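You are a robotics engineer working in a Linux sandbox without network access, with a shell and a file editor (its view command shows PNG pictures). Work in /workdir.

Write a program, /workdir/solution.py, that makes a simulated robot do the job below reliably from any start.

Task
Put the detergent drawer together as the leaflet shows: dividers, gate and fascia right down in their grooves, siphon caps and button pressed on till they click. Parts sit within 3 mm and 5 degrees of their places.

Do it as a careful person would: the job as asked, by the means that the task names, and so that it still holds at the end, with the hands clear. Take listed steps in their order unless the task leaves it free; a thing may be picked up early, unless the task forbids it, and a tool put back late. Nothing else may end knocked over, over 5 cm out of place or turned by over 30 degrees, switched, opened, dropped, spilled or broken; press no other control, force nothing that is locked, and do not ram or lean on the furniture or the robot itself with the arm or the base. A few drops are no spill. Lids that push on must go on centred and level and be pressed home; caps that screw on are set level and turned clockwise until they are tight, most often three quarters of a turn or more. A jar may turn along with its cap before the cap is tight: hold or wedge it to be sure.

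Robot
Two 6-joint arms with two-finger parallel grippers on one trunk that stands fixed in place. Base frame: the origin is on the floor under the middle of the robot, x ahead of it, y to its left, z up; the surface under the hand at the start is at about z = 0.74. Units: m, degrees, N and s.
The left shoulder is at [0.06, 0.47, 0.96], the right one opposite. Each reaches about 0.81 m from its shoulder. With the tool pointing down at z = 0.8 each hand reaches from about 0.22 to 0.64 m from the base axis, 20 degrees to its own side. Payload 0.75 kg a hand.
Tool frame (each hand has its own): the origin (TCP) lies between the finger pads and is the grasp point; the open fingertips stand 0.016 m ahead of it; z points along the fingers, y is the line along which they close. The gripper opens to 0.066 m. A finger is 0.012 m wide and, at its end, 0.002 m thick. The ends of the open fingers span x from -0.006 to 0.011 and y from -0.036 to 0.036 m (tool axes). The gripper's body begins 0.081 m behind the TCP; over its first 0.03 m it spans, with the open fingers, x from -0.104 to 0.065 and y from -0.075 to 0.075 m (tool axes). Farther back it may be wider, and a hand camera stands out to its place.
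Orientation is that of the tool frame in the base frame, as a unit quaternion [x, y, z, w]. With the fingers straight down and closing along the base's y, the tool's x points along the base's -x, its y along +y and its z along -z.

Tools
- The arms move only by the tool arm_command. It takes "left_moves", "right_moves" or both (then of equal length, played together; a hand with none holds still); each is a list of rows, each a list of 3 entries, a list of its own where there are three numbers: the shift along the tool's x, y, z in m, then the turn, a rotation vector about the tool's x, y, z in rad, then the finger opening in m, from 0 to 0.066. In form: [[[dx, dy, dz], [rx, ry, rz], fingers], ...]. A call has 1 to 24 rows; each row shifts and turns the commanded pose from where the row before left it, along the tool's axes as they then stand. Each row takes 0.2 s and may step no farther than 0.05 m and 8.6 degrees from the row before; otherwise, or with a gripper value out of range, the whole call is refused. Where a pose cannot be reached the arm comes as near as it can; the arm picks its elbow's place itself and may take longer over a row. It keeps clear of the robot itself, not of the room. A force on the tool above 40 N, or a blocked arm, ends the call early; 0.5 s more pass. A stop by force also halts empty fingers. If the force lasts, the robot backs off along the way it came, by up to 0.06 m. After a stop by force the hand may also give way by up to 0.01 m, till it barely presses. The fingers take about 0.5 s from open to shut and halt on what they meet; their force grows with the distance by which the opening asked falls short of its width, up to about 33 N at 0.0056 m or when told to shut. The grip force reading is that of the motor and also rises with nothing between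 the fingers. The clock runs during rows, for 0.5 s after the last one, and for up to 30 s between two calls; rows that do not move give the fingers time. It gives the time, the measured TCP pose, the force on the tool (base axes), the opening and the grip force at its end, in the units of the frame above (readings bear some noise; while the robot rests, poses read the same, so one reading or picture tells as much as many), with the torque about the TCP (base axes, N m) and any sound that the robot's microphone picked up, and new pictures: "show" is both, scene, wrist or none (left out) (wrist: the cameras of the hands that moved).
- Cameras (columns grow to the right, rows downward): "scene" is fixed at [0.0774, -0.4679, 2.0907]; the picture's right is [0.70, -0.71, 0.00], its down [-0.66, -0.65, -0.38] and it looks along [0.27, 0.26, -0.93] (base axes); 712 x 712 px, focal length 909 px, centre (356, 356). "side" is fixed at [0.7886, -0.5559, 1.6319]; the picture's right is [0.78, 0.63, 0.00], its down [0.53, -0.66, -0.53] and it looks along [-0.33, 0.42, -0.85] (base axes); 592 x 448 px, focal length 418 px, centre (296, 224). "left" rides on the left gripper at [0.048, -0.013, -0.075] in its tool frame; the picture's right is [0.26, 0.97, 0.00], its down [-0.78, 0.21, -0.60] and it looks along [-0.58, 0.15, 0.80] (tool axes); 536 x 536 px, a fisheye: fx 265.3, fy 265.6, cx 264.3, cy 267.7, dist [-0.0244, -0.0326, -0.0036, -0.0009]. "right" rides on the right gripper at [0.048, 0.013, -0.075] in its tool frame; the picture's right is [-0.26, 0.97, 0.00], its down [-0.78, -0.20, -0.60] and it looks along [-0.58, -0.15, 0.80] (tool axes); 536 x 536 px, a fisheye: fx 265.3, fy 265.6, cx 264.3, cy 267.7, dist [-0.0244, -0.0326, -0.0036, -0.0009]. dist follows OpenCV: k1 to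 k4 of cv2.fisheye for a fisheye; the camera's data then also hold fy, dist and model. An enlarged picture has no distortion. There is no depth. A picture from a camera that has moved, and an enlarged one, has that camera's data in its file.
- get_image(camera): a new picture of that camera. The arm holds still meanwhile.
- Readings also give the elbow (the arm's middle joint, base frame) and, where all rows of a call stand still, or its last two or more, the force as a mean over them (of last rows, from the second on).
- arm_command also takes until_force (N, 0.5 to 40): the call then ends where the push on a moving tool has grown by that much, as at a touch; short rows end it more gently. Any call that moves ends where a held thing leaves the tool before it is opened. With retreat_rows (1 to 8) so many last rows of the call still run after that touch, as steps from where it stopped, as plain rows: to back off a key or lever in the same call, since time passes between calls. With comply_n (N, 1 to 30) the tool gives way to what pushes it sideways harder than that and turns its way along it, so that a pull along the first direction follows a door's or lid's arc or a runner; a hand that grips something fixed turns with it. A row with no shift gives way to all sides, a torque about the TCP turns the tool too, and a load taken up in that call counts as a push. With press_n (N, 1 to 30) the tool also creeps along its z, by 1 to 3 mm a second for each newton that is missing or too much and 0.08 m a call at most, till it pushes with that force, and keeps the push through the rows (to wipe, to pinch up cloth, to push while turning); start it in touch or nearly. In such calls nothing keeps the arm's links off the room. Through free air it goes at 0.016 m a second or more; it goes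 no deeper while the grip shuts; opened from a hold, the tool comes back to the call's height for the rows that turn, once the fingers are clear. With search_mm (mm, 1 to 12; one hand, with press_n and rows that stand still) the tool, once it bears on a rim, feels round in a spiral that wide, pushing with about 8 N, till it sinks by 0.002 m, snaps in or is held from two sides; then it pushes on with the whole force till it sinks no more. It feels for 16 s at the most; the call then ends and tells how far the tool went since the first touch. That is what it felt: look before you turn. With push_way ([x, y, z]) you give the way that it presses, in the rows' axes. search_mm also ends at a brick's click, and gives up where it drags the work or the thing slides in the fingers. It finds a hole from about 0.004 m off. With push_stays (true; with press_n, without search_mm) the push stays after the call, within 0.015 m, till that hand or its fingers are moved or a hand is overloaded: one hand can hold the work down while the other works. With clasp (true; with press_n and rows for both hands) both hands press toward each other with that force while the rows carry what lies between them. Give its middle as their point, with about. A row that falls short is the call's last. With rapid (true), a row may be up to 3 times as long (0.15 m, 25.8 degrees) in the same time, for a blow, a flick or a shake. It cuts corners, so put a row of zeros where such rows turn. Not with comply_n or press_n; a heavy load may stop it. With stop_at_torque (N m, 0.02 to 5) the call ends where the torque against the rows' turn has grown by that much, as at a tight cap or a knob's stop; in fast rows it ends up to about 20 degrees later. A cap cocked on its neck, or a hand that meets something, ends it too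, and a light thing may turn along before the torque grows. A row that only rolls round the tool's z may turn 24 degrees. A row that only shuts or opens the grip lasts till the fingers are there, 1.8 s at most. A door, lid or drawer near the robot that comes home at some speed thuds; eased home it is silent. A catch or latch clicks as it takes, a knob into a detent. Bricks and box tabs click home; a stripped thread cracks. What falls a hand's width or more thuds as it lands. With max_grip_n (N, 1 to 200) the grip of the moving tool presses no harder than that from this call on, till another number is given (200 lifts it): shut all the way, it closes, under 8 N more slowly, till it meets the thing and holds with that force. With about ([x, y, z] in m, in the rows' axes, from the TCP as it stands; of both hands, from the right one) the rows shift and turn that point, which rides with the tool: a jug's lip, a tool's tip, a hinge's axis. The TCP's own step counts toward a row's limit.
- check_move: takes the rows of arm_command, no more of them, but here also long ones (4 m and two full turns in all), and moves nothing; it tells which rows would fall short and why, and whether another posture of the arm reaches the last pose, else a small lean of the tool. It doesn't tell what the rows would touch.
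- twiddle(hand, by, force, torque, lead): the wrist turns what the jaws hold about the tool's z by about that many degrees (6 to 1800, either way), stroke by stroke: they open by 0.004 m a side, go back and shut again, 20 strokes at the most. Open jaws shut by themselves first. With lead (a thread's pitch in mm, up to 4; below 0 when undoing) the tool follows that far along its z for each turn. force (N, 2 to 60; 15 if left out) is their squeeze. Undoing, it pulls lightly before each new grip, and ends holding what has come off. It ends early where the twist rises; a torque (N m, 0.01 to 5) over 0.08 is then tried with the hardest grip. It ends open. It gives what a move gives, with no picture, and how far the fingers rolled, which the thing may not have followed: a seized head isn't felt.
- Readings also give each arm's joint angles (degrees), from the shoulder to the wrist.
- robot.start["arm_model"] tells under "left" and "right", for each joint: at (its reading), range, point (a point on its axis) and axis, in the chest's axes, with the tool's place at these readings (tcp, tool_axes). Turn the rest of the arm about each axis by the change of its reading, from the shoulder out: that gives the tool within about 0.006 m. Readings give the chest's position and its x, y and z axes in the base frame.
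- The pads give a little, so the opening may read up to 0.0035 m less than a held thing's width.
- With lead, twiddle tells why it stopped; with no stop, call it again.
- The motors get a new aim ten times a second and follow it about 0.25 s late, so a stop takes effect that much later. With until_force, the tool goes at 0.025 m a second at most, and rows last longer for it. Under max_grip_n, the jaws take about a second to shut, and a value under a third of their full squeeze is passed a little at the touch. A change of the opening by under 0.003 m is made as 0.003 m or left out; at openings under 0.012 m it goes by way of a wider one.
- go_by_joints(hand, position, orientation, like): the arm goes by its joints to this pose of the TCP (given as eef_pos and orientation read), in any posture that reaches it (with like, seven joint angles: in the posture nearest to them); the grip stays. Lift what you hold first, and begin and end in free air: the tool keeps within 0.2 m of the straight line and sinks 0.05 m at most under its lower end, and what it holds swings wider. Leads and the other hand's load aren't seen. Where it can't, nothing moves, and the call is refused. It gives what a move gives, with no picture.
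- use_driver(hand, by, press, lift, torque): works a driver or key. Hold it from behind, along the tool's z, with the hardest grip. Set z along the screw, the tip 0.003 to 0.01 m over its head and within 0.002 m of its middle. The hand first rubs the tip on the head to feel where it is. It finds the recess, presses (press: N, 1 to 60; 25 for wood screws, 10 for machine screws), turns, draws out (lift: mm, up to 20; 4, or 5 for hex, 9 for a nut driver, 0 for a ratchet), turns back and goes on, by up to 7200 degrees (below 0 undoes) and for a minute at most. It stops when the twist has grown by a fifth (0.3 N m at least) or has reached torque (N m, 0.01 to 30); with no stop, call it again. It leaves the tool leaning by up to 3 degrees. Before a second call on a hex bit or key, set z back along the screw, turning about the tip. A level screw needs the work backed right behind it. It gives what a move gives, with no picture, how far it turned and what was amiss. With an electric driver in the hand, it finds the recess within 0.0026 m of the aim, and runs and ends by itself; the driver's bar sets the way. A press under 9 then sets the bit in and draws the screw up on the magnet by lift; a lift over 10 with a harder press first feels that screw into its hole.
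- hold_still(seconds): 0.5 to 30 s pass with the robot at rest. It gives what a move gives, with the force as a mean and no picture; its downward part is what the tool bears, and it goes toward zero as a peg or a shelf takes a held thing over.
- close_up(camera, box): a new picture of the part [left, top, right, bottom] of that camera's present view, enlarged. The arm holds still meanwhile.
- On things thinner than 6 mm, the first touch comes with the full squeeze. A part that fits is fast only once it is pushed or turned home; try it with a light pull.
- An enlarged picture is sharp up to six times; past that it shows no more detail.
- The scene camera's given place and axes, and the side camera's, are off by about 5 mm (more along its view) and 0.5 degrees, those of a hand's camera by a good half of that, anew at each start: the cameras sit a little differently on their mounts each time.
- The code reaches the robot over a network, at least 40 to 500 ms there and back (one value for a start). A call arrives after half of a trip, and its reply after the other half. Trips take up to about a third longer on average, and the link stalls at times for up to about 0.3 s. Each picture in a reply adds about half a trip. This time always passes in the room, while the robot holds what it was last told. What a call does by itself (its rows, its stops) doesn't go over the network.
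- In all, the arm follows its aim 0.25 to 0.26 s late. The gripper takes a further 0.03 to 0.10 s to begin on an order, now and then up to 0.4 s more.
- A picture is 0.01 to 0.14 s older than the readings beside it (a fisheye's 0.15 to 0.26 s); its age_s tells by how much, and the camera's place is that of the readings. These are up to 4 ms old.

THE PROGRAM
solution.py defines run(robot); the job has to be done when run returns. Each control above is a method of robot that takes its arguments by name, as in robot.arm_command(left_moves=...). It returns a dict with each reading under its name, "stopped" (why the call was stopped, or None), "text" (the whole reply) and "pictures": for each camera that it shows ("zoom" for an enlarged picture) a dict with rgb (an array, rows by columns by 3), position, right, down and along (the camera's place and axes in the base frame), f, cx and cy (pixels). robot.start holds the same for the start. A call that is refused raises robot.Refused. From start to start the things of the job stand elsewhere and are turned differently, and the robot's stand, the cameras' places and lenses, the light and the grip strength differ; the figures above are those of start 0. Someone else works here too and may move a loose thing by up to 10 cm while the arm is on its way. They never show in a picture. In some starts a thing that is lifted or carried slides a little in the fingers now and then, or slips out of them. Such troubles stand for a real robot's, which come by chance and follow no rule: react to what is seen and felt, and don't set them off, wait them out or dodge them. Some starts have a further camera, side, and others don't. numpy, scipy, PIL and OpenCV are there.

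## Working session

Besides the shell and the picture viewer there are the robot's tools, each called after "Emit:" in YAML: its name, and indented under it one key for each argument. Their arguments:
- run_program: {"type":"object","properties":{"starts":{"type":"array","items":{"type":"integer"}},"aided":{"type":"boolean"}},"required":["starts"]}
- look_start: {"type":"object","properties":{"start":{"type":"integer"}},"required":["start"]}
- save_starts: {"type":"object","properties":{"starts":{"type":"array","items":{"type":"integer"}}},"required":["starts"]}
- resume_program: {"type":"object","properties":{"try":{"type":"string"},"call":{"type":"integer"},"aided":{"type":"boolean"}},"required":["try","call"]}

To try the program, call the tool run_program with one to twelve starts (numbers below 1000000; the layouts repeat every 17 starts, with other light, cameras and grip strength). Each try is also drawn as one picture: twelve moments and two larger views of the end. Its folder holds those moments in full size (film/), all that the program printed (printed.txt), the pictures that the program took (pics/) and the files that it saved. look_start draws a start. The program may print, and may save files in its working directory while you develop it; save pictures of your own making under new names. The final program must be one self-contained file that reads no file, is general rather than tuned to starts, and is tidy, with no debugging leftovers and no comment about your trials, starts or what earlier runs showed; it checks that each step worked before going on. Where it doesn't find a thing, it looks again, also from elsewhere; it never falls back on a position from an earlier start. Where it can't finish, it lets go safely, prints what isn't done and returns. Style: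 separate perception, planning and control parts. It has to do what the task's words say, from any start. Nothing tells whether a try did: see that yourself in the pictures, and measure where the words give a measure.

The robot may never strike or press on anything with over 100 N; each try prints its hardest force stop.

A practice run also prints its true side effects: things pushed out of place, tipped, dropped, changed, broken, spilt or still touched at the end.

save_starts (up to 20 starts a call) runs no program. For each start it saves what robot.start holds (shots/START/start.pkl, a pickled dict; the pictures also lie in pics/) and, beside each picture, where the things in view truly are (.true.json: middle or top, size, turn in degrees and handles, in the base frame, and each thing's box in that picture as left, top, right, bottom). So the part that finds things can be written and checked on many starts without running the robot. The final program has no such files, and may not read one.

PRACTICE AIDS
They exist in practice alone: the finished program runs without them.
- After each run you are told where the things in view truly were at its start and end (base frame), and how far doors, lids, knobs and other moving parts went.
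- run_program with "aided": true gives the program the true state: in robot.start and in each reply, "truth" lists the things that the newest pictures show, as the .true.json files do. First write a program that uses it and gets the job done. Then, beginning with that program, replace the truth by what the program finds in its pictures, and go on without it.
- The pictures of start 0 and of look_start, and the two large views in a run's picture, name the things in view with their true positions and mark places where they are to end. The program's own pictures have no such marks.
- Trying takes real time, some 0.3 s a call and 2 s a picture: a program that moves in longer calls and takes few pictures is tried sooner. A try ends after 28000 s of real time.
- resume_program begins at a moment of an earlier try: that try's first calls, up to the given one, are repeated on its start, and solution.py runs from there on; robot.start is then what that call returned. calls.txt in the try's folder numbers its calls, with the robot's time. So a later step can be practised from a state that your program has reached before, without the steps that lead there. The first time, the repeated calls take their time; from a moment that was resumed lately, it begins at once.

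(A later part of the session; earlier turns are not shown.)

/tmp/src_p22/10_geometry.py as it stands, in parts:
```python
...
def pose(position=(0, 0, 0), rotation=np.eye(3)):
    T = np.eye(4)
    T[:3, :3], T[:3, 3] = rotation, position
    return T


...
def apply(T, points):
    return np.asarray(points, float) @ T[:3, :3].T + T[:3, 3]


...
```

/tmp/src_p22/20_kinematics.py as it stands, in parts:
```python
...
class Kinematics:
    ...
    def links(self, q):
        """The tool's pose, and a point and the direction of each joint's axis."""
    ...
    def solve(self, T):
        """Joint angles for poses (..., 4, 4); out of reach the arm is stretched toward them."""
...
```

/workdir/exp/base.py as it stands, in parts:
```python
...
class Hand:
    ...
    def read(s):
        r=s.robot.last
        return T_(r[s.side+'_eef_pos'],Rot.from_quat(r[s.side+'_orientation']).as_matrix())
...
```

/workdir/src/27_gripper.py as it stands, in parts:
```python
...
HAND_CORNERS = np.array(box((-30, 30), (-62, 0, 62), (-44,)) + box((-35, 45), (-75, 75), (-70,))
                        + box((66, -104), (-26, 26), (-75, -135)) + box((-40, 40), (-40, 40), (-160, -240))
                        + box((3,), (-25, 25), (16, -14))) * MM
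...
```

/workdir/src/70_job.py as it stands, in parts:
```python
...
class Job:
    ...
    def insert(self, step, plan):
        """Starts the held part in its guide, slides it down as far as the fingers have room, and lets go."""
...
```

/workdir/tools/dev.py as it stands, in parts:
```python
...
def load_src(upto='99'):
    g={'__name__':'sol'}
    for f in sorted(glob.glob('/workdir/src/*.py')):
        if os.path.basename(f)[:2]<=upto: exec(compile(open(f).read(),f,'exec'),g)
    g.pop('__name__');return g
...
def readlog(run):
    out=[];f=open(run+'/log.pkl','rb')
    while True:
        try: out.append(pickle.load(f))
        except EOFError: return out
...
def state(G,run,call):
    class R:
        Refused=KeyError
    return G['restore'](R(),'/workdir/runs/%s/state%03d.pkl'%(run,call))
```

```bash
cd /workdir && cat src/50_planning.py src/05_dev.py
```

```text
# ======================================================================================
# Planning
# ======================================================================================

class Relief:
    """How high things stand over each spot of the table."""

    LOW, SHAPE = np.array([-0.1, -0.9]), (1100, 1700)

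    def __init__(self, bodies):
        self.bodies, self.height = bodies, np.full(self.SHAPE, TABLE, np.float32)
        for body in bodies:
            for solid in body.solids:
                self._add(solid, body.frame.world())
        self._grown = {}

    def _add(self, solid, T):
        corners = (apply(T, solid.corners)[:, :2] - self.LOW) / MM
        low = np.clip(np.floor(corners.min(0)), 0, self.SHAPE).astype(int)
        high = np.clip(np.ceil(corners.max(0)) + 1, 0, self.SHAPE).astype(int)
        spots = np.moveaxis(np.mgrid[low[0]:high[0], low[1]:high[1]], 0, -1) * MM + self.LOW
        normals = solid.normals @ T[:3, :3].T
        room = solid.offsets + normals @ T[:3, 3] - spots @ normals[:, :2].T
        slope = np.where(np.abs(normals[:, 2]) < 1e-6, 1e-6, normals[:, 2])
        top, bottom = (room / slope)[..., slope > 0].min(-1), (room / slope)[..., slope < 0].max(-1)
        patch = self.height[low[0]:high[0], low[1]:high[1]]
        patch[:] = np.where(top >= bottom, np.maximum(patch, top), patch)

    def under(self, points, margin):
        """The greatest height within so many millimetres of each point."""
        if margin not in self._grown:
            disc = cv2.getStructuringElement(cv2.MORPH_ELLIPSE, (2 * margin + 1,) * 2)
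            self._grown[margin] = cv2.dilate(self.height, disc)
        cells = np.clip(np.rint((points[..., :2] - self.LOW) / MM).astype(int), 0, np.array(self.SHAPE) - 1)
        return self._grown[margin][cells[..., 0], cells[..., 1]]

    def overlap(self, poses, points, margin):
        """For each pose, how far these points of it must rise to be clear."""
        placed = points @ np.swapaxes(poses[:, :3, :3], 1, 2) + poses[:, None, :3, 3]
        return (self.under(placed, margin) - placed[..., 2]).max(1)

    def rise(self, tools, openings, margin):
        """For each tool pose, how far the gripper must rise to be clear, by a margin in millimetres."""
        gaps = np.broadcast_to(openings, len(tools))[:, None, None] / 2 * FINGER_SIDES[:, None] * Y
        return np.maximum(self.overlap(tools, FINGER_POINTS + gaps, margin), self.hand_rise(tools, margin))

    def hand_rise(self, tools, margin):
        """The same for the gripper's body alone, which is less surely placed than its fingers."""
        return self.overlap(tools, HAND_POINTS, 7 + min(3 * margin, 13)) + (1 + min(2 * margin, 15)) * MM


MARGINS = (1, 2, 4)
LEAST_SLACK = 4.5
ROOM_TO_LEAVE = 0.010


def lean(tools):
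    return np.degrees(np.arccos(np.clip(-tools[..., 2, 2], -1, 1)))


def trunk_clearance(arm, tools):
    """How far the hand stays from the bar in front of the trunk and from its arm's own foot."""
    x, y, z = np.moveaxis(tools[:, :3, :3] @ HAND_CORNERS.T + tools[:, :3, 3:], 1, 0)
    radius = np.hypot(x - arm.kinematics.shoulder[0], y - arm.kinematics.shoulder[1])
    return np.minimum(np.maximum(x - 0.185, z - 0.85), np.maximum(radius - 0.11, z - 0.95)).min(1)


def reach_quality(arm, tools):
    """From 0 for poses that the arm takes with ease, down to -inf for those out of its reach.

    Poses at which something has gone wrong before count as harder.
    """
    poses = tools.reshape(-1, 4, 4)
    quality = np.full(len(poses), -np.inf)
    slack = arm.kinematics.slack(arm.calibration.rough_joints_for(poses))
    rows = np.flatnonzero(slack > LEAST_SLACK)
    poses = poses[rows]
    clearance = trunk_clearance(arm, poses)
    poses[:, 2, 3] += 0.05
    slack = np.minimum(slack[rows], arm.kinematics.slack(arm.calibration.rough_joints_for(poses)))
    strain = 3 * ((1 - ramp(slack, 8, 22)) ** 2 + 1 - ramp(slack, LEAST_SLACK, 8) + (1 - ramp(clearance, 0, 0.03)) ** 2)
    for snag in arm.snags:
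        alike = (poses[:, :3, :3] * snag[:3, :3]).sum((1, 2)) > 1 + 2 * np.cos(np.radians(12))
        strain += 1.5 * (alike & (norm(poses[:, :3, 3] - snag[:3, 3], axis=1) < 0.05))
    quality[rows] = np.where((slack > LEAST_SLACK) & (clearance > 0), -strain, -np.inf)
    return quality.reshape(tools.shape[:-2]) - (lean(tools) / 50) ** 2


def level_enough(tools, most=62):
    return (lean(tools) < most) & (np.abs(tools[..., 2, 1]) < 0.62)


def taking_quality(tools, grips, around, with_it):
    """How freely the gripper gets to these grips; around is the relief without the thing."""
    quality = np.full(len(tools), -np.inf)
    rows = np.flatnonzero(level_enough(tools))
    for margin in MARGINS:
        if len(rows):
            wide = grips.widths[rows] + grips.rooms[rows]
            rise = np.maximum(with_it.rise(tools[rows], wide, margin), around.rise(tools[rows], grips.widths[rows], margin))
            rows = rows[rise < 0.0007]
            quality[rows] = -2.0 / margin
    return quality - grips.penalties - 4 * np.abs(tools[:, 2, 1])


def leaving_quality(tools, widths, around, limit, most_lean=62):
    """How freely the gripper can let go at these poses or at most limit above them, and how far above."""
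    quality, height = np.full(len(tools), -np.inf), np.zeros(len(tools))
    rows = np.flatnonzero(level_enough(tools, most_lean))
    for margin in MARGINS:
        if len(rows):
            rise = np.max([around.rise(tools[rows], widths[rows] + room, margin) for room in (0, ROOM_TO_LEAVE)], 0)
            rows, rise = rows[rise < limit], np.maximum(rise[rise < limit], 0)
            value = -2.0 / margin - 1.5 * rise / limit
            better = value > quality[rows]
            quality[rows[better]], height[rows[better]] = value[better], rise[better]
    return quality, height


def sight_quality(arm, name, grips):
    """How well the hand's camera sees the foot of a thing held so.

    The fascia hides its channels from the front, and the button its stem from above.
    """
    kind = KINDS[name]
    foot = kind.corners[kind.corners[:, 2] < kind.corners[:, 2].min() + 0.007]
    points = (foot - grips.poses[:, None, :3, 3]) @ grips.poses[:, :3, :3]
    eye, axis = arm.camera.nominal[:3, 3], arm.camera.nominal[:3, 2]
    rays = unit(points - eye)
    ahead = np.cross(rays, FINGERTIP + 0.005 * X - eye)[..., 1] < 0
    angle = np.where(ahead, np.degrees(np.arccos(rays @ axis)), 90).min(1)
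    seen_from = placed(grips.poses, eye[None])[:, 0]
    hidden = {"fascia": 6 * (seen_from[:, 0] < -0.006), "button": 1.5 * ramp(unit(seen_from)[:, 2], 0.8, 0.92)}
    return np.where(grips.seats, -4 * ramp(angle, 35, 60) - hidden.get(name, 0), -np.inf)


class Choice:
    """The grips with which an arm can take a thing, or the one with which it holds it."""

    def __init__(self, arm, thing, grips, quality):
        self.arm, self.thing, self.grips, self.quality = arm, thing, grips, quality

    def tools(self, goal):
        """The tool's poses for each of the thing's turns at the goal (rows) and each grip."""
        return (goal @ self.thing.kind.twins)[:, None] @ self.grips.poses

    def leaving(self, goal, relief, limit):
        tools = self.tools(goal)
        widths = np.tile(self.grips.widths, len(tools))
        found = leaving_quality(tools.reshape(-1, 4, 4), widths, relief, limit, 78 if self.thing.held else 62)
        return [values.reshape(tools.shape[:2]) for values in found]


def choices_for(arms, things, bodies):
    """All ways to come by one of these things; one that is in a hand already leaves no other."""
    for arm in arms:
        if arm.holds in things:
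            grip = gather([(inverse(arm.holds.frame.T), arm.width + 0.001, 0.0, 0.0, arm.holds.may_seat)])
            return [Choice(arm, arm.holds, grip, np.zeros(1))]
    found, with_it = [], Relief(bodies)
    for thing in things:
        grips = GRIPS[thing.name]
        tools = thing.pose() @ grips.poses
        free = taking_quality(tools, grips, Relief([body for body in bodies if body is not thing]), with_it)
        for arm in arms:
            quality = (free + reach_quality(arm, tools)).reshape(thing.kind.turns, -1)
            usable = np.flatnonzero(quality.max(0) > -np.inf)
            rows = quality.argmax(0)[usable] * quality.shape[1] + usable
            if len(rows) and (not arm.holds or arm.holds.name == thing.name):
                found.append(Choice(arm, thing, grips[rows], quality.ravel()[rows]))
    return found


class Plan:
    """Which arm takes a thing with which grip, and where the thing is to go."""

    def __init__(self, quality, choice, index, goal):
        self.quality, self.arm, self.thing, self.goal = quality, choice.arm, choice.thing, goal
        self.grip, self.width, self.room, _, self.seats = choice.grips[index].columns


def plan_move(choices, goal, relief, limit, by_sight=True):
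    """The best way to bring one of the things to a pose, or to let it go at most limit above; or None."""
    best = None
    for choice in choices:
        quality = choice.quality + choice.leaving(goal, relief, limit)[0] + reach_quality(choice.arm, choice.tools(goal))
        if by_sight:
            quality += sight_quality(choice.arm, choice.thing.name, choice.grips)
        twin, index = np.unravel_index(quality.argmax(), quality.shape)
        if quality.max() > (best.quality if best else -np.inf):
            best = Plan(quality.max(), choice, index, goal @ choice.thing.kind.twins[twin])
    return best


def pressing_tools(arm, tops, yaws):
    """Poses that put the shut fingertips on these points, leaning away from the shoulder, and their quality."""
    outward = unit((tops - arm.kinematics.shoulder) * (1, 1, 0))
    tilts = np.radians([0, 6, 12, 18, 25, 35])
    leans = Rotation.from_rotvec((np.cross(outward, Z)[:, None] * tilts[:, None]).reshape(-1, 3)).as_matrix()
    turns = (leans[:, None] @ np.array([rot(Z, yaw) @ DOWN for yaw in yaws])).reshape(len(tops), -1, 3, 3)
    tools = np.tile(np.eye(4), turns.shape[:2] + (1, 1))
    tools[..., :3, :3], tools[..., :3, 3] = turns, tops[:, None] - turns @ FINGERTIP
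    return tools, reach_quality(arm, tools) - (lean(tools) / 12) ** 2


def plan_press(arms, thing, relief):
    """The arm and the tool's pose that best press on a thing's top; on a plate the fingertips lie across it."""
    best, top = (-np.inf, None, None), apply(thing.pose(), thing.kind.top)
    across = thing.pose()[:3, 1] * (thing.name not in ("cap", "button"))
    for arm in arms:
        tools, quality = (a[0] for a in pressing_tools(arm, top[None] + 0.003 * Z, ALL_ROUND))
        quality -= 300 * np.maximum(relief.rise(tools, 0, 3), 0) + np.abs(tools[:, 2, 1])
        quality -= 0.1 * np.abs(arm.kinematics.solve(tools) - arm.q).sum(1)
        quality += 2 * np.abs(tools[:, :3, 0] @ across)
        if quality.max() > best[0]:
            best = quality.max(), arm, tools[quality.argmax()]
    if not best[1]:
        raise Trouble("the %s is out of reach" % thing.name)
    return best[1:]


def plan_way(arm, goal, relief):
    """Joint postures that take the tool, and what it holds, up, across and down to a pose."""
    def postures(a, b):
        count = int(np.abs((b - a) / np.radians([6, 5, 6, 7, 7, 7.5])).max()) + 1
        return [a + (b - a) * (k + 1) / count for k in range(count)]

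    def upright(a, b):
        count = int(abs(b[2, 3] - a[2, 3]) / 0.02) + 1
        return [arm.calibration.joints_for(between(a, b, (k + 1) / count)) for k in range(count)]

    start, best = arm.tool(), (-np.inf, None)
    lowest = min(start[2, 3], goal[2, 3])
    for height in np.arange(lowest, max(TABLE + 0.3, lowest + 0.01), 0.02):
        first, last = (shifted(T, Z * max(height - T[2, 3], 0)) for T in (start, goal))
        across = postures(arm.calibration.joints_for(first), arm.calibration.joints_for(last))
        tools = np.array([first] + [arm.calibration.true_pose(q) for q in across])
        tools = np.array([between(a, b, share) for a, b in zip(tools, tools[1:]) for share in (0, 0.5)] + [last])
        rise = relief.rise(tools, arm.opening, 14)
        if arm.holds:
            rise = np.maximum(rise, relief.overlap(tools @ arm.holds.frame.T, arm.holds.kind.skin, 14))
        way = upright(start, first) * int(height > start[2, 3]) + across + upright(last, goal) * int(height > goal[2, 3])
        best = max(best, (-rise.max() - 10 * (not arm.can_follow(way)), way), key=lambda offer: offer[0])
        if best[0] > 0.025:
            break
    return best[1]
import pickle as _pickle, time as _time  #DEV
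np.set_printoptions(precision=2, suppress=True, linewidth=200)  #DEV
_dev = dict(n=0, calls=0, f=None, on=False, t=0)  #DEV
def note(*words):  #DEV
    if _dev['on']:  #DEV
        _dev['f'] = _dev['f'] or open('notes.txt', 'w')  #DEV
        print('[%d %ds]' % (_dev['calls'], _dev['t']), *words, file=_dev['f'], flush=True)  #DEV
def show(views, outcome, arm, seen):  #DEV
    if not _dev['on']: return  #DEV
    _dev['n'] += 1  #DEV
    for view, tag in zip(views, ('', 'd', 'e')):  #DEV
        k = 1.5 if view.size[0] < 800 else 1  #DEV
        im = cv2.resize(np.clip(view.rgb[:, :, ::-1], 0, 255).astype(np.uint8), None, fx=k, fy=k, interpolation=cv2.INTER_CUBIC)  #DEV
        for g in outcome.groups:  #DEV
            for p, q in zip(view.project(apply(g.body.frame.world(), g.points)), g.support(1.2 * g.pitch)) if g.view is view else ():  #DEV
                cv2.circle(im, tuple(int(v) for v in ((p + 0.5) * k - 0.5) * 16), 18, (0, 200, 0) if q > 0.4 else (0, 0, 255), -1, cv2.LINE_AA, 4)  #DEV
        cv2.putText(im, '%d c%d' % (_dev['n'], _dev['calls']), (5, 25), 0, 0.9, (255, 0, 255), 2)  #DEV
        cv2.imwrite('look%03d%s.jpg' % (_dev['n'], tag), im)  #DEV
    _pickle.dump(dict(call=_dev['calls'], things=[(t.name, t.pose(), t.held, t.seated) for t in seen], camera=view.frame.world(), tool=arm and arm.tool(), width=arm and arm.width, f=view.f, centre=view.centre), open('look%03d.pkl' % _dev['n'], 'wb'))  #DEV
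    note('look', _dev['n'], arm and difference(arm.frame.expected, arm.frame.T) / MM_DEG, ' '.join('%s:%.2f' % (t.name[:5], t.score) for t in seen if outcome.amount(t) > 8))  #DEV
class Log:  #DEV
    def __init__(s, robot):  #DEV
        s.r = robot; s.start = robot.start; s.Refused = robot.Refused; s.f = open('log.pkl', 'wb'); _dev['on'] = True  #DEV
        s.dump('start', {}, robot.start)  #DEV
    def dump(s, name, kw, r):  #DEV
        d = dict(r); d['pictures'] = {k: {a: b for a, b in v.items() if a != 'rgb'} for k, v in r.get('pictures', {}).items()}  #DEV
        _pickle.dump((name, kw, d, _time.time()), s.f); s.f.flush(); _dev['t'] = r.get('time', _dev['t'])  #DEV
    def __getattr__(s, name):  #DEV
        def f(**kw):  #DEV
            r = getattr(s.r, name)(**kw); _dev['calls'] += 1; s.dump(name, kw, r)  #DEV
            return r  #DEV
        return f  #DEV
def checkpoint(job, label='', **extra):  #DEV
    if not _dev['on']: return  #DEV
    class P(_pickle.Pickler):  #DEV
        def persistent_id(s, o):  #DEV
            if isinstance(o, Log): return ('robot', 0)  #DEV
            if isinstance(o, type) and globals().get(o.__name__) is o and o.__module__ == Log.__module__: return ('class', o.__name__)  #DEV
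            if isinstance(o, Kind): return ('kind', [k for k, v in KINDS.items() if v is o][0])  #DEV
            if isinstance(o, list):  #DEV
                for k, v in KINDS.items():  #DEV
                    if v.solids is o: return ('solids', k)  #DEV
    with open('state%03d.pkl' % _dev['calls'], 'wb') as f: P(f, 2).dump((job, extra, _dev['calls'], _dev['n']))  #DEV
    note('checkpoint', label)  #DEV
def restore(robot, path):  #DEV
    class U(_pickle.Unpickler):  #DEV
        def persistent_load(s, p):  #DEV
            return robot if p[0] == 'robot' else globals()[p[1]] if p[0] == 'class' else KINDS[p[1]] if p[0] == 'kind' else KINDS[p[1]].solids  #DEV
    job, extra, _dev['calls'], _dev['n'] = U(open(path, 'rb')).load()  #DEV
    return job, extra  #DEV
```

```bash
cd /workdir && cat exp/sw.py exp/entries.py && sed -n 1,60p src/27_gripper.py && ls runs && grep -h "STOPPED" runs/040*/notes.txt | head
```

```text
"""side views at stored hover states"""
import sys,time,re;sys.path.insert(0,'tools')
from dev import *
G=load_src();globals().update(G)
for run in sys.argv[1:]:
  for l in open('runs/%s/notes.txt'%run):
    if 'checkpoint hover' in l:
        call=int(l[1:].split()[0]);J,ex=state(G,run,call);arm=ex['plan'].arm;other=[a for a in J.arms if a is not arm][0];t0=time.time()
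        way=plan_side_view(other,arm,Relief(J.world.obstacles()))
        if way is None: print(run,call,arm.holds.name,'NONE');continue
        T=other.calibration.true_pose(way[-1]);eye=(T@other.camera.nominal)[:3,3];s=arm.holds.middle()-eye
        print(run,call,arm.holds.name[:5],arm.side,'dist %.2f dip %.0f face %.2f'%(norm(s),np.degrees(np.arcsin(-unit(s)[2])),abs(unit(s)@arm.tool()[:3,1])),T[:3,3].round(2),np.degrees(way[-1]).round(),'slack %.0f'%other.kinematics.slack(way[-1]),len(way),'%.1fs'%(time.time()-t0))
import sys,re,glob,numpy as np,collections
np.set_printoptions(precision=1,suppress=True,linewidth=200)
tot=collections.defaultdict(lambda:[0,0,0])
for run in sorted(sum([glob.glob('runs/%s*'%a) for a in sys.argv[1:]],[])):
    try: L=open(run+'/notes.txt').read().splitlines()
    except: continue
    name=None;att=[];cur=None
    def flush(ok):
        global att
        if att:
            tot[name][0]+=1;tot[name][1]+=len(att)==1 and ok;tot[name][2]+=ok
            if len(att)>1 or not ok or len(att[0])>3: print(run[5:],name,'OK' if ok else 'FAIL',' | '.join(' '.join('%.1f,%.1f'%(-r[2],-r[5]) for r in a[1:]) for a in att))
        att=[]
    for l in L:
        m=re.match(r'\[\d+ \d+s\] (.*)',l)
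        if not m: continue
        t=m.group(1)
        if t.startswith('next'): flush(False);name=re.match(r'next ([a-z ]+?) (None|-?\d)',t).group(1)
        elif t.startswith('rel'):
            r=np.array(t[t.index('[')+1:t.index(']')].split(),float)
            if r[2]>20 and min(r[2],r[5])>20: att.append([r]);
            elif att:
                if r[2]>1.5 and len(att[-1])==1: att[-1][0]=r
                else: att[-1].append(r)
        elif t.startswith('checkpoint released'): flush(True)
        elif t.startswith('TROUBLE'): flush(False);print(run[5:],'   T:',t[8:],l.split(']')[0][1:])
print(dict(tot))
# ======================================================================================
# The gripper, and the ways it can hold things (millimetres)
# ======================================================================================

WIDEST = 0.066
FINGERTIP = np.array([2.8, 0, 16]) * MM
PADS = np.array([2.8, 0, 9]) * MM
DOWN = np.diag([-1.0, 1.0, -1.0])


def finger_corners(side, half_gap, grown=0.0):
    tip = box((-2.2 - grown, 7.9 + grown), (-grown, 1.65 + grown), (16 + grown,))
    root = box((-22.9 - grown, 20.2 + grown), (5.7 - grown, 27.5 + grown), (-44,))
    return [(x, side * (half_gap + y), z) for x, y, z in tip + root]


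def finger_shapes(width):
    """What the fingers hide from the hand's camera."""
    half_gap = max(width / 2 / MM, 0.5) - 0.5
    roots = [box((-25, 25), (side * (half_gap + 5.5), side * (half_gap + 45)), (-65, -42)) for side in (-1, 1)]
    return solids("robot", *(finger_corners(side, half_gap, 0.7) for side in (-1, 1)), *roots)


def hand_shapes(width):
    """What a hand hides from the other one's camera."""
    fingers = [finger_corners(side, width / 2 / MM, 1.0) for side in (-1, 1)]
    return solids("robot", *fingers, *(corners for corners, _ in HAND_BOXES))


def lattice(corners, counts):
    """Points on the skin of a warped box, whose corners come in the order that box() gives."""
    shares = np.stack(np.meshgrid(*(np.linspace(0, 1, n) for n in counts), indexing="ij"), -1).reshape(-1, 3)
    shares = shares[((shares == 0) | (shares == 1)).any(1)]
    weights = [np.where(corner, shares, 1 - shares).prod(1) for corner in itertools.product((0, 1), repeat=3)]
    return np.transpose(weights) @ np.array(corners) * MM


FINGER_POINTS = np.vstack([lattice(finger_corners(side, 0), (19, 5, 2)) for side in (-1, 1)])
FINGER_SIDES = np.repeat([-1.0, 1.0], len(FINGER_POINTS) // 2)
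HAND_BOXES = [(box((-30, 30), (-62, 62), (-70, -44)), (6, 11, 2)),
              (box((-35, 45), (-75, 75), (-95, -70)), (7, 13, 2)),
              (box((45, 66), (-28, 28), (-90, -62)), (3, 6, 3)),
              (box((-104, -35), (-24, 24), (-135, -88)), (7, 5, 4)),
              (box((-40, 40), (-40, 40), (-240, -95)), (4, 4, 7))]
HAND_POINTS = np.vstack([lattice(corners, counts) for corners, counts in HAND_BOXES])
HAND_CORNERS = np.array(box((-30, 30), (-62, 0, 62), (-44,)) + box((-35, 45), (-75, 75), (-70,))
                        + box((66, -104), (-26, 26), (-75, -135)) + box((-40, 40), (-40, 40), (-160, -240))
                        + box((3,), (-25, 25), (16, -14))) * MM


def tool_turns(closing, approach, tilts):
    for tilt, y in itertools.product(tilts, (closing, -closing)):
        z = rot(closing, tilt) @ approach
        yield np.c_[np.cross(y, z), y, z]


def pinches(point, closing, width, inset=8, tilts=np.arange(-45, 46, 7.5), room=13, penalty=0.0):
    """Grips from above whose pads meet at a point, so far in from the fingertips, leaning about the closing line."""
    return [(pose(np.array(point) * MM - R @ (FINGERTIP - Z * inset * MM), R), width * MM, room * MM, penalty, True)
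            for R in tool_turns(closing, -Z, tilts)]
034_start1
034_start14
034_start2
034_start3
034_start4
034_start6
034_start7
034_start9
036_start49
036_start50
037_start52
037_start55
037_start57
037_start58
037_start60
037_start61
037_start62
037_start67
038_start55
038_start62
038_start67
038_start69
038_start74
038_start80
038_start81
038_start82
039_start100
039_start101
039_start86
039_start89
039_start92
039_start96
039_start97
039_start98
040_start101
[282 614s] STOPPED right None [0.3 0.2 1. ] ["right hand out of reach, approached as far as the arm can: row 12 (row 12: the arm would meet the robot's body; short by 0.006 m and 3.0 degrees)"]
[297 658s] STOPPED right None [-0.3  0.9  1.4] ["right hand out of reach, approached as far as the arm can: row 14 (row 14: the arm would meet the robot's body; short by 0.01 m and 4.0 degrees)"]
```

View /workdir/start0/pics/000_side.png

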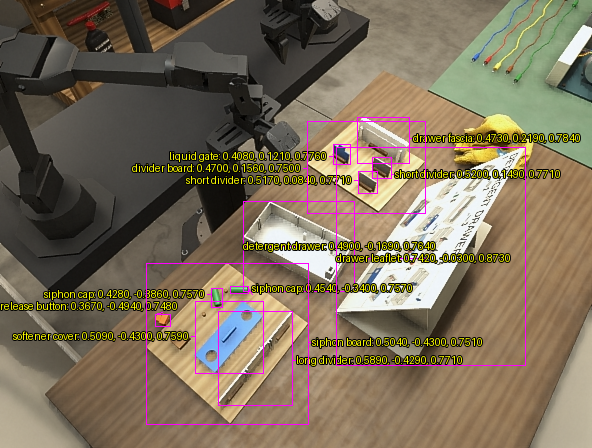

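```bash
cd /workdir && cat src/20_kinematics.py && cat > exp/t1.py <<'E'
import sys;sys.path.insert(0,'tools')
from dev import *
G=load_src();globals().update(G)
J,ex=state(G,'039_start101',86)
L=readlog('040_start101') if 0 else None
import pickle
f=open('runs/040_start101/log.pkl','rb');k=0
arm=J.arms[1]
while True:
    try: name,kw,d,t=pickle.load(f)
    except EOFError: break
    if 'would meet' in d.get('text',''):
        T=pose(d['right_eef_pos'],Rotation.from_quat(d['right_orientation']).as_matrix())
        q=arm.kinematics.solve(T);print(np.degrees(q),d['right_joint angles'],T[:3,3],T[:3,2]);print(np.array(arm.kinematics.links(q)[1]))
        c=apply(T,HAND_CORNERS);print(c[c[:,2].argsort()[:6]], d['left_eef_pos'],d['left_elbow'])
E
python3 exp/t1.py
```

```text
# ======================================================================================
# The arm's joints
# ======================================================================================

class Kinematics:
    """One arm: turn, shoulder, elbow, forearm roll, wrist and tool roll, in radians."""

    def __init__(self, model, chest):
        points = np.array(model["point"]) + chest
        self.shoulder = points[1]
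        upper = points[3] - points[1]
        self.upper, self.fore = norm(upper), norm(points[5] - points[3])
        self.hand = norm(np.array(model["tcp"]) + chest - points[5])
        outward = np.cross(model["axis"][1], Z)
        self.bend = np.arctan2(upper @ outward, upper[2]) - np.radians(model["at"][1])
        self.limits = np.radians(np.delete(model["range"], 2, axis=0))
        sense = np.sign(model["axis"][0][2])
        self.sense = np.array([sense, 1, 1, sense, 1, sense])

    def from_reading(self, angles):
        return np.radians(np.delete(angles, 2)) * self.sense

    def links(self, q):
        """The tool's pose, and a point and the direction of each joint's axis."""
        base = exp_rot(Z * q[0])
        elbow = self.shoulder + self.upper * (base @ exp_rot(Y * (q[1] + self.bend)))[:, 2]
        forearm = base @ exp_rot(Y * (q[1] + q[2]))
        wrist = elbow + self.fore * forearm[:, 2]
        rolled = forearm @ exp_rot(Z * q[3])
        R = rolled @ exp_rot(Y * q[4]) @ exp_rot(Z * q[5])
        points = np.array([self.shoulder, self.shoulder, elbow, wrist, wrist, wrist])
        axes = np.array([Z, base[:, 1], base[:, 1], forearm[:, 2], rolled[:, 1], R[:, 2]])
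        return pose(wrist + self.hand * R[:, 2], R), points, axes

    def forward(self, q):
        return self.links(q)[0]

    def jacobian(self, q):
        """Nudge of the tool for a turn of each joint."""
        T, points, axes = self.links(q)
        return np.c_[np.cross(axes, T[:3, 3] - points) @ T[:3, :3], axes @ T[:3, :3]].T

    def solve(self, T):
        """Joint angles for poses (..., 4, 4); out of reach the arm is stretched toward them."""
        R = T[..., :3, :3]
        wrist = T[..., :3, 3] - self.hand * R[..., 2] - self.shoulder
        turn = np.arctan2(wrist[..., 1], wrist[..., 0])
        reach = np.minimum(norm(wrist, axis=-1), self.upper + self.fore - 0.002)
        slant = np.arctan2(np.hypot(wrist[..., 0], wrist[..., 1]), wrist[..., 2])
        spare = (self.upper ** 2 - self.fore ** 2) / reach
        upper = slant - np.arccos(np.clip((reach + spare) / (2 * self.upper), -1, 1))
        fore = slant + np.arccos(np.clip((reach - spare) / (2 * self.fore), -1, 1))
        c, s, cf, sf = np.cos(turn), np.sin(turn), np.cos(fore), np.sin(fore)
        forearm = np.stack([np.stack([c * cf, s * cf, -sf], -1), np.stack([-s, c, 0 * c], -1),
                            np.stack([c * sf, s * sf, cf], -1)], -2)
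        W = forearm @ R
        return np.stack([turn, upper - self.bend, fore - upper + self.bend,
                         np.arctan2(W[..., 1, 2], W[..., 0, 2]), np.arccos(np.clip(W[..., 2, 2], -1, 1)),
                         np.arctan2(W[..., 2, 1], -W[..., 2, 0])], -1)

    def slack(self, q, straightest=14):
        """Degrees to the nearest joint limit, stretched elbow or straight wrist."""
        room = np.minimum(q - self.limits[:, 0], self.limits[:, 1] - q)
        elbow = (q[..., 2] - self.bend - np.radians(10)) / 2
        wrist = q[..., 4] - np.radians(straightest)
        return np.degrees(np.minimum(np.minimum(room.min(-1), elbow), wrist))
[109.34  21.8  111.6  -59.54  92.73  14.14] [109.3, 21.9, 0.0, 111.5, -59.5, 92.8, 14.0] [ 0.12 -0.12  0.94] [ 0.94 -0.08 -0.34]
[[ 0.06 -0.47  0.96]
 [ 0.06 -0.47  0.96]
 [ 0.01 -0.31  1.22]
 [-0.07 -0.11  1.01]
 [-0.07 -0.11  1.01]
 [-0.07 -0.11  1.01]]
[[ 0.03 -0.13  0.89]
 [ 0.03 -0.04  0.89]
 [ 0.06 -0.13  0.89]
 [-0.03 -0.04  0.91]
 [ 0.13 -0.14  0.92]
 [ 0.06 -0.18  0.93]] [0.3796, -0.0737, 0.8594] [0.21, 0.247, 1.1048]
[109.45  22.86 111.34 -61.32  92.86  14.13] [109.4, 22.9, 0.0, 111.3, -61.3, 92.9, 14.1] [ 0.12 -0.12  0.94] [ 0.95 -0.06 -0.31]
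[[ 0.06 -0.47  0.96]
 [ 0.06 -0.47  0.96]
 [ 0.   -0.31  1.21]
 [-0.07 -0.11  1.  ]
 [-0.07 -0.11  1.  ]
 [-0.07 -0.11  1.  ]]
[[ 0.03 -0.12  0.89]
 [ 0.03 -0.04  0.89]
 [ 0.06 -0.12  0.89]
 [-0.03 -0.04  0.91]
 [ 0.13 -0.13  0.92]
 [ 0.07 -0.17  0.92]] [0.3817, -0.072, 0.8616] [0.211, 0.2469, 1.105]
```

```bash
cd /workdir && grep -h "watched\|rel \|TROUBLE\|next" runs/040*/notes.txt | cut -c1-170 | head -70; sed -n 60,140p src/30_edges.py | head -5; grep -n "def \|^class " src/30_edges.py src/10_geometry.py src/35_calibration.py src/40_cameras.py
```

```text
[86 220s] next short divider -0.6 -0.9 best -0.9
[92 232s] watched [-0.31 -0.04 -0.64  0.17  0.13 -0.26] [ 32.  25.  11.   7.   4.   1.   0.  -1.  -1.  -3.  -4. -13.]
[92 232s] rel [ 1.69  5.42 34.69  1.52  5.23 39.24] 22.6
[95 239s] watched [-0.3  -0.    0.18  0.06  0.01  0.08] [28. 23.  9.  7.  2.  1.  0. -1. -2. -3. -5. -8.]
[95 239s] rel [0.44 8.11 4.74 0.87 7.89 9.55] 1.7
[98 244s] watched [-0.48  0.02 -0.15  0.05 -2.16  0.27] [ 31.  27.  15.   9.   6.   4.   2.   1.  -0.  -3.  -4. -10.]
[98 244s] rel [-0.33  5.13  3.12 -0.3   4.92  7.84] 0.6
[101 248s] watched [ 0.01 -0.09 -0.26 -0.01 -0.59  0.25] [29. 27. 17. 12. 10.  6.  5.  2. -1. -1. -3. -7.]
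[101 248s] rel [-0.12  0.65 -7.58  0.38  0.47 -3.31] 4.1
[104 255s] watched [ 3.32  0.32  3.15 -0.24  4.5  -0.34] [ 4.  2.  2.  1.  0. -0. -1. -1. -2. -2. -4. -9.]
[104 255s] rel [ -0.19  -6.63 -42.25  -0.49  -6.79 -46.38] 28.8
[108 264s] watched [ 0.49 -0.13 -1.44  0.02  0.3  -0.51] [ 28.  25.  10.   6.   6.  -0.  -2.  -3.  -5.  -8.  -8. -11.]
[108 264s] rel [ 1.56 14.24 33.9   1.26 13.66 41.72] 16.7
[111 270s] watched [ 0.06  0.05  0.17  0.12 -0.27 -0.02] [ 28.  25.   9.   6.   3.   1.  -0.  -1.  -2.  -4.  -6. -10.]
[111 270s] rel [-0.58  9.01  7.03 -0.36  8.76 12.19] 1.0
[116 279s] watched [0.1  0.   0.07 0.08 0.14 0.01] [28. 24. 12.  8.  6.  4.  3.  2. -1. -3. -4. -7.]
[116 279s] rel [-0.11  5.59  3.62  0.19  5.41  8.  ] 0.4
[119 284s] watched [ 0.01  0.07  0.33  0.14 -0.17  0.05] [29. 26. 18. 14. 10.  6.  5.  3.  1. -2. -5. -7.]
[119 284s] rel [-0.11  0.22 -7.83  0.43  0.04 -3.48] 3.8
[122 291s] watched [-0.28  0.06  0.56 -0.26 -0.67  0.35] [ 5.  2.  2.  1.  0. -0. -1. -1. -2. -3. -4. -8.]
[122 291s] rel [ -0.12   0.34 -43.55   0.27   0.34 -43.04] 32.9
[125 297s] next short divider -2.8 -2.8 best -2.6
[147 351s] watched [ 0.43 -0.07 -0.88 -0.05  1.57 -0.48] [53. 52. 40. 30. 29. 26. 23. 20. 13. 11. -6. -9.]
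[147 351s] rel [ 1.86 -4.36 31.3   2.6  -4.29 34.1 ] 21.1
[150 358s] watched [ 1.02 -0.11 -0.67 -0.12  1.54 -0.53] [46. 42. 27. 22. 19. 13. 11.  7.  5. -1. -6. -8.]
[150 358s] rel [-0.95 -6.34  4.29 -0.7  -6.16  8.64] 1.6
[153 363s] watched [-0.14  0.23  1.15  0.23  1.59 -0.22] [51. 46. 42. 22. 19. 19. 15. 11. 10.  5. -3. -9.]
[153 363s] rel [ 1.32 -5.23  3.68  0.88 -5.    8.58] 2.2
[156 367s] watched [ 0.67  0.02 -0.02 -0.16  0.64 -0.36] [47. 44. 25. 22. 19. 16. 12. 10.  5. -1. -6. -8.]
[156 367s] rel [-0.39 -4.94  2.36 -0.35 -4.79  6.43] 0.9
[159 372s] watched [ 0.53 -0.34 -1.38 -0.23 -0.1   0.12] [44. 40. 26. 16. 13. 11.  9.  7.  5.  2. -0. -9.]
[159 372s] rel [-0.32  0.36 -5.72 -0.46  0.58 -0.93] 1.6
[162 376s] watched [ 0.21 -0.02  0.01 -0.02  0.46 -0.05] [43. 38. 29. 23. 20. 17. 15. 11.  8.  4.  1. -7.]
[162 376s] rel [-0.26  0.24 -5.8  -0.39  0.47 -0.84] 1.7
[165 380s] watched [ 0.12  0.    0.02 -0.01  0.53 -0.07] [45. 31. 27. 22. 18. 15. 13.  9.  7.  3. -0. -8.]
[165 380s] rel [ 0.09  0.13 -5.29  0.14  0.35 -0.44] 1.5
[168 384s] watched [-0.01  0.04  0.08  0.02  0.48 -0.08] [47. 42. 28. 21. 18. 17. 15. 11.  8.  3.  1. -8.]
[168 384s] rel [ 0.12 -0.18 -5.13  0.39  0.04 -0.32] 1.6
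[172 391s] watched [ 0.39 -0.02 -0.31  0.08  1.68 -0.42] [57. 49. 37. 28. 27. 24. 20. 14. 10.  3. -2. -9.]
[172 391s] rel [ 0.38 -9.07 31.39  0.01 -8.86 36.03] 16.9
[175 396s] watched [ 0.22 -0.07 -0.46 -0.01  0.97 -0.18] [47. 43. 33. 25. 20. 18. 14. 11.  9. -3. -6. -8.]
[175 396s] rel [ 0.32 -7.49  9.29  0.25 -7.29 13.95] 2.3
[183 412s] watched [ 0.6   0.11  0.   -0.1   1.54 -0.56] [ 47.  36.  23.  21.  18.  14.  13.   9.   5.  -4.  -6. -10.]
[183 412s] rel [ 0.61 -4.96  0.72  0.69 -4.74  5.59] 1.7
[187 419s] watched [ 0.63 -0.09 -0.2  -0.01  1.43 -0.26] [ 50.  43.  27.  23.  21.  17.  13.  10.   8.   2.  -8. -10.]
[187 419s] rel [-0.38 -4.95  3.26 -0.22 -4.78  7.59] 0.6
[190 424s] watched [ 0.5   0.07 -0.04 -0.15  0.87 -0.4 ] [47. 28. 27. 23. 19. 16. 14. 10.  7.  2. -1. -9.]
[190 424s] rel [-0.23  0.13 -7.29 -0.67  0.33 -2.72] 2.9
[193 431s] watched [-4.   -0.34  4.58 -0.92 -7.45 -0.85] [  4.   1.  -0.  -1.  -2.  -3.  -4.  -5.  -6.  -7.  -8. -10.]
[193 431s] rel [ -0.28  -9.76 -48.86   0.51  -9.23 -41.43] 42.1
[197 440s] watched [ 0.97 -0.07 -0.66 -0.24  0.91 -0.53] [ 48.  47.  29.  27.  24.  22.  17.  15.  11.   5.   1. -10.]
[197 440s] rel [-0.78  3.26 38.2  -1.35  3.39 34.54] 33.0
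[200 445s] watched [ 0.5  -0.11 -0.4  -0.09  0.69 -0.15] [48. 43. 28. 24. 20. 19. 12.  8.  7.  0. -5. -8.]
[200 445s] rel [  2.32 -11.8    7.91   2.19 -11.56  12.97] 3.4
[204 452s] watched [ 0.76 -0.03 -0.12 -0.03  1.55 -0.43] [ 42.  35.  23.  19.  18.  13.  10.   7.   5.  -1.  -8. -10.]
[204 452s] rel [ 0.77 -7.31  2.56  0.58 -7.13  6.94] 0.8
[207 457s] watched [ 1.01 -0.   -0.07 -0.22  1.16 -0.45] [ 42.  40.  25.  21.  19.  14.  13.  10.   6.   3.  -2. -11.]
[207 457s] rel [-0.31 -0.03 -4.32 -0.13  0.15  0.01] 1.6
[210 461s] watched [-0.11  0.07  0.45  0.12  0.28 -0.02] [47. 43. 29. 22. 18. 15. 13. 11.  8.  2. -0. -9.]
[210 461s] rel [ 0.32 -0.24 -4.46  0.36 -0.03  0.21] 1.3
[213 465s] watched [ 0.01 -0.02 -0.01 -0.07 -0.08  0.09] [44. 41. 27. 25. 18. 16. 15. 13. 10.  4. -2. -9.]
[213 465s] rel [ 0.5  -0.55 -4.3   0.74 -0.33  0.51] 1.3
[216 469s] watched [ 0.13  0.01 -0.02 -0.03  0.35 -0.09] [ 47.  42.  30.  20.  19.  16.  13.  11.   9.   6.   1. -10.]
[216 469s] rel [ 0.28 -0.6  -4.8   0.64 -0.38 -0.01] 0.8
[220 476s] watched [ 0.75 -0.08 -0.39 -0.12  1.33 -0.38] [ 55.  51.  48.  41.  29.  27.  24.  21.  17.   8.   1. -11.]
[220 476s] rel [  1.14 -11.63  30.56   0.94 -11.41  35.44] 16.6
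[223 481s] watched [ 0.69 -0.04 -0.27 -0.12  1.19 -0.36] [ 45.  43.  39.  22.  21.  18.  13.   8.   1.  -5.  -8. -12.]
[223 481s] rel [-0.83 -4.48  6.19 -0.86 -4.29 10.73] 0.9
[228 490s] watched [ 0.67 -0.1  -0.27 -0.04  1.29 -0.27] [ 46.  45.  32.  26.  22.  21.  17.  12.   8.   6.  -6. -11.]
[228 490s] rel [-0.41 -1.49  2.72 -0.46 -1.3   7.17] 0.4
        plane = (np.asarray(pixels, float) - self.centre) / self.f
        local = np.concatenate([plane, np.ones(plane.shape[:-1] + (1,))], -1)
        return unit(local) @ self.frame.world()[:3, :3].T

    def contains(self, pixels, margin=2):
src/30_edges.py:10:class Frame:
src/30_edges.py:13:    def __init__(self, T, parent=None, spread=None):
src/30_edges.py:19:    def expect(self, spread, T=None):
src/30_edges.py:26:    def world(self):
src/30_edges.py:29:    def chain(self):
src/30_edges.py:33:class Body:
src/30_edges.py:36:    def __init__(self, solids, frame):
src/30_edges.py:39:    def middle(self):
src/30_edges.py:43:class View:
src/30_edges.py:46:    def __init__(self, picture, frame):
src/30_edges.py:55:    def project(self, points):
src/30_edges.py:59:    def rays(self, pixels):
src/30_edges.py:64:    def contains(self, pixels, margin=2):
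src/30_edges.py:67:    def clip(self, ends, T):
src/30_edges.py:77:    def sample(self, pixels, image=None):
src/30_edges.py:85:def cast(bodies, origin, rays):
src/30_edges.py:108:def tone_match(tone, colours, lenient=True):
src/30_edges.py:130:class Edges:
src/30_edges.py:133:    def __init__(self, view, body, bodies, spacing, reach):
src/30_edges.py:142:    def _choose_points(self, spacing):
src/30_edges.py:168:    def _keep(self, rows):
src/30_edges.py:172:    def _keep_visible(self, others, reach):
src/30_edges.py:193:    def _share_weight(self, spacing):
src/30_edges.py:204:    def _read_profiles(self, reach):
src/30_edges.py:237:    def offsets(self, T=None):
src/30_edges.py:242:    def pull(self, sigma):
src/30_edges.py:249:    def support(self, sigma=1.0):
src/30_edges.py:254:    def jacobian(self, frame):
src/30_edges.py:268:def lay_out(views, targets, others, spacing, reach):
src/30_edges.py:281:def improve(groups, frames, pulls):
src/30_edges.py:298:def settle(groups, frames, shares):
src/30_edges.py:310:def sweep(view, groups, reach, roll, count=3):
src/30_edges.py:343:def search(view, targets, frames, others, reach, roll):
src/30_edges.py:365:def fit(views, targets, frames, others=(), reach=0.004, finest=0.0011):
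src/30_edges.py:376:class Fit:
src/30_edges.py:379:    def __init__(self, groups, frames, information):
src/30_edges.py:383:    def _tally(self, body, chosen):
src/30_edges.py:387:    def amount(self, body):
src/30_edges.py:390:    def score(self, body, chosen=lambda edges: 1):
src/30_edges.py:395:    def merit(self, body, chosen=lambda edges: 1):
src/30_edges.py:400:    def spread(self, frame):
src/10_geometry.py:10:def pose(position=(0, 0, 0), rotation=np.eye(3)):
src/10_geometry.py:16:def inverse(T):
src/10_geometry.py:20:def exp_rot(vector):
src/10_geometry.py:24:def log_rot(R):
src/10_geometry.py:28:def rot(axis, degrees):
src/10_geometry.py:32:def apply(T, points):
src/10_geometry.py:36:def shifted(T, shift):
src/10_geometry.py:40:def turned(T, R, about):
src/10_geometry.py:45:def nudged(T, step):
src/10_geometry.py:50:def difference(A, B):
src/10_geometry.py:56:def gap(A, B):
src/10_geometry.py:62:def between(A, B, share):
src/10_geometry.py:66:def unit(v):
src/10_geometry.py:70:def ramp(value, low, high):
src/10_geometry.py:74:def wrap(degrees):
src/10_geometry.py:78:def heading(v):
src/10_geometry.py:82:def flat_pose(x, y, z, yaw):
src/10_geometry.py:86:class Solid:
src/10_geometry.py:89:    def __init__(self, corners, tone):
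src/10_geometry.py:111:    def cast(self, origin, rays):
src/10_geometry.py:123:    def distance(self, points):
src/10_geometry.py:128:def box(xs, ys, zs):
src/10_geometry.py:132:def lathe(profile, x=0.0, y=0.0, sides=24):
src/35_calibration.py:1:class Calibration:
src/35_calibration.py:13:    def __init__(self, kinematics, q):
src/35_calibration.py:18:    def _fading(self, q):
src/35_calibration.py:22:    def _basis(self, q):
src/35_calibration.py:28:    def error(self, q):
src/35_calibration.py:31:    def true_pose(self, q):
src/35_calibration.py:34:    def joints_for(self, T):
src/35_calibration.py:41:    def rough_joints_for(self, tools):
src/35_calibration.py:48:    def move_to(self, q):
src/35_calibration.py:55:    def uncertainty(self):
src/35_calibration.py:59:    def learn(self, T, covariance):
src/40_cameras.py:5:def camera_pose(picture):
src/40_cameras.py:10:class FixedCamera:
src/40_cameras.py:13:    def __init__(self, robot, name):
src/40_cameras.py:17:    def view(self, region, zoom=3):
src/40_cameras.py:35:    def _starts(indices, size, limit):
src/40_cameras.py:43:    def _paste(canvas, camera, tile):
src/40_cameras.py:60:class HandCamera:
src/40_cameras.py:65:    def __init__(self, robot, side, tool_frame, reading):
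src/40_cameras.py:71:    def _fisheye(self, points):
src/40_cameras.py:77:    def view(self, points, width):
src/40_cameras.py:91:    def find_mount(self, views, widths):
```

```bash
cd /workdir && sed -n '/^class Approach/,$p' src/25_shapes.py && cat > exp/side.py <<'E'
import sys,re,glob,numpy as np,collections
tot=collections.defaultdict(list)
for run in sorted(sum([glob.glob('runs/%s*'%a) for a in sys.argv[1:]],[])):
    try: L=open(run+'/notes.txt').read().splitlines()
    except: continue
    name=None;att=[]
    def flush(ok):
        global att
        if att and name in('short divider','gate','long divider'):
            y=[r[1] for a in att for r in a if 1.5<r[2]<12 ]
            if y: tot[name,int(np.sign(np.median(y)))].append(len(att) if ok else -len(att))
        att=[]
    for l in L:
        m=re.match(r'\[\d+ \d+s\] (.*)',l)
        if not m: continue
        t=m.group(1)
        if t.startswith('next'): flush(False);name=re.match(r'next ([a-z ]+?) (None|-?\d)',t).group(1)
        elif t.startswith('rel'):
            r=np.array(t[t.index('[')+1:t.index(']')].split(),float)
            if min(r[2],r[5])>20: att.append([r]);
            elif att: att[-1].append(r)
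        elif t.startswith('checkpoint released'): flush(True)
        elif t.startswith('TROUBLE'): flush(False)
for k,v in sorted(tot.items()): print(k,v)
E
python3 exp/side.py 03
```

```text
class Approach:
    """How a part comes at its guide (drawer's axes).

    A plate has hardly any play, so it comes tilted: its low corner enters with room to spare,
    and a slanting descent by depth takes that corner home before the other one enters. With a
    twist, the part's lower edge shears along the drawer's rim and squares the two up.
    """

    def __init__(self, depth, low=(0, 0), tilt=0.0, twist=0.0, aside=(0, 0), slant=(0, 0), play=(0.7, 0.7)):
        self.depth, self.play, self.tilt, self.twist = depth * MM, np.array(play) * MM, tilt, twist
        self.low, self.aside, self.way = np.r_[low, 0] * MM, np.r_[aside, 0] * MM, unit(np.r_[slant, -1.0])

    def start(self, T):
        """The part's pose as its low corner reaches the guide; T is that of a straight descent."""
        R = rot(Z, self.twist) @ rot(unit(np.cross(Z, self.low)), self.tilt)
        return shifted(turned(T, R, T[:3, 3] + self.low), self.aside)


class Step:
    """One step of the leaflet: a part, its seat in the drawer, and the approaches to choose from.

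    entry is how high over its seat the part meets its guide, release how high it may be let go.
    """

    def __init__(self, name, seat, yaw, entry, release, approaches, clicks=False):
        self.name, self.seat, self.clicks = name, flat_pose(*np.array(seat) * MM, yaw), clicks
        self.entry, self.release, self.rests_at, self.approaches = entry * MM, release * MM, 0.002 * clicks, approaches
        self.thing, self.goal, self.failures, self.done = None, None, 0, False


def leaflet_steps():
    def across(name, x, side):
        return Step(name, (x, 28.25 * side, 4), 90, 44, 30, [
            Approach(7.5, (0, 26.5 * end), 5, 0, (0, -2.5 * end), (0, 0.8 * end), (0.6, 1.1)) for end in (-1, 1)])

    return [Step("long divider", (0, 0, 4), 0, 44, 30, [
                Approach(9.5, (111.5, 0), 1.6, aside=(-2.3, 0), slant=(0.65, 0), play=(1.2, 0.75))]),
            across("short divider", -36, 1), across("short divider", 38, 1), across("gate", -10, -1),
            Step("cap", (1, 28, 6), 0, 28, 19, [Approach(6)], clicks=True),
            Step("cap", (75, 28, 6), 0, 28, 19, [Approach(6)], clicks=True),
            Step("cover", (38, 28.25, 42), 0, 6, 2, [Approach(4, (60, 0), play=(1.0, 1.1))]),
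            Step("button", (99, -28, 32), 0, 12, 5, [Approach(5)], clicks=True),
            Step("fascia", (-115.25, 0, 0), 0, 48, 30, [
                Approach(13, (0, 63 * end), 4, 0.5 * end, (-1.9, 2.3 * end), (0.5, -0.52 * end), (0.5, 0.8))
                for end in (-1, 1)])]
('gate', -1) [1, 1, -6, 3, -1, 1, -3, 1, 1, 1, 3, 3, 2, 1, 5, 1, 1, 1, 1, 1, 2, 1]
('gate', 1) [7, 1, 1, 1, 2, 1, 1, 1, 2, 1, 1]
('long divider', -1) [1, 1, 1, 1, -8, 1, 6, 1, 1, 1, 1, 1, 1]
('long divider', 1) [3, 1, 2, 2, 1, 1, 2, -7, 1, 1, 1, 1, 1, 1, 1, 1, 1, 1, 1, 1, 1, 1]
('short divider', -1) [2, 2, 4, 3, 2, 1, 1, 1, 1, 1, 1, 1, 2, 1, 1, 1, -8, 2, 1, 1, 1, 1, 1, 1, 1]
('short divider', 1) [1, 1, 1, 1, 1, 1, 1, 1, -6, -6, -6, 4, 1, 1, 1, 1, 1, 1, 4, 1, 1, 1, 1, 1, 1, 1, 1, 1, 4, 1, 4, 1, 1, -7, 1, 1, 1, 1, 5, 1, 1]
```

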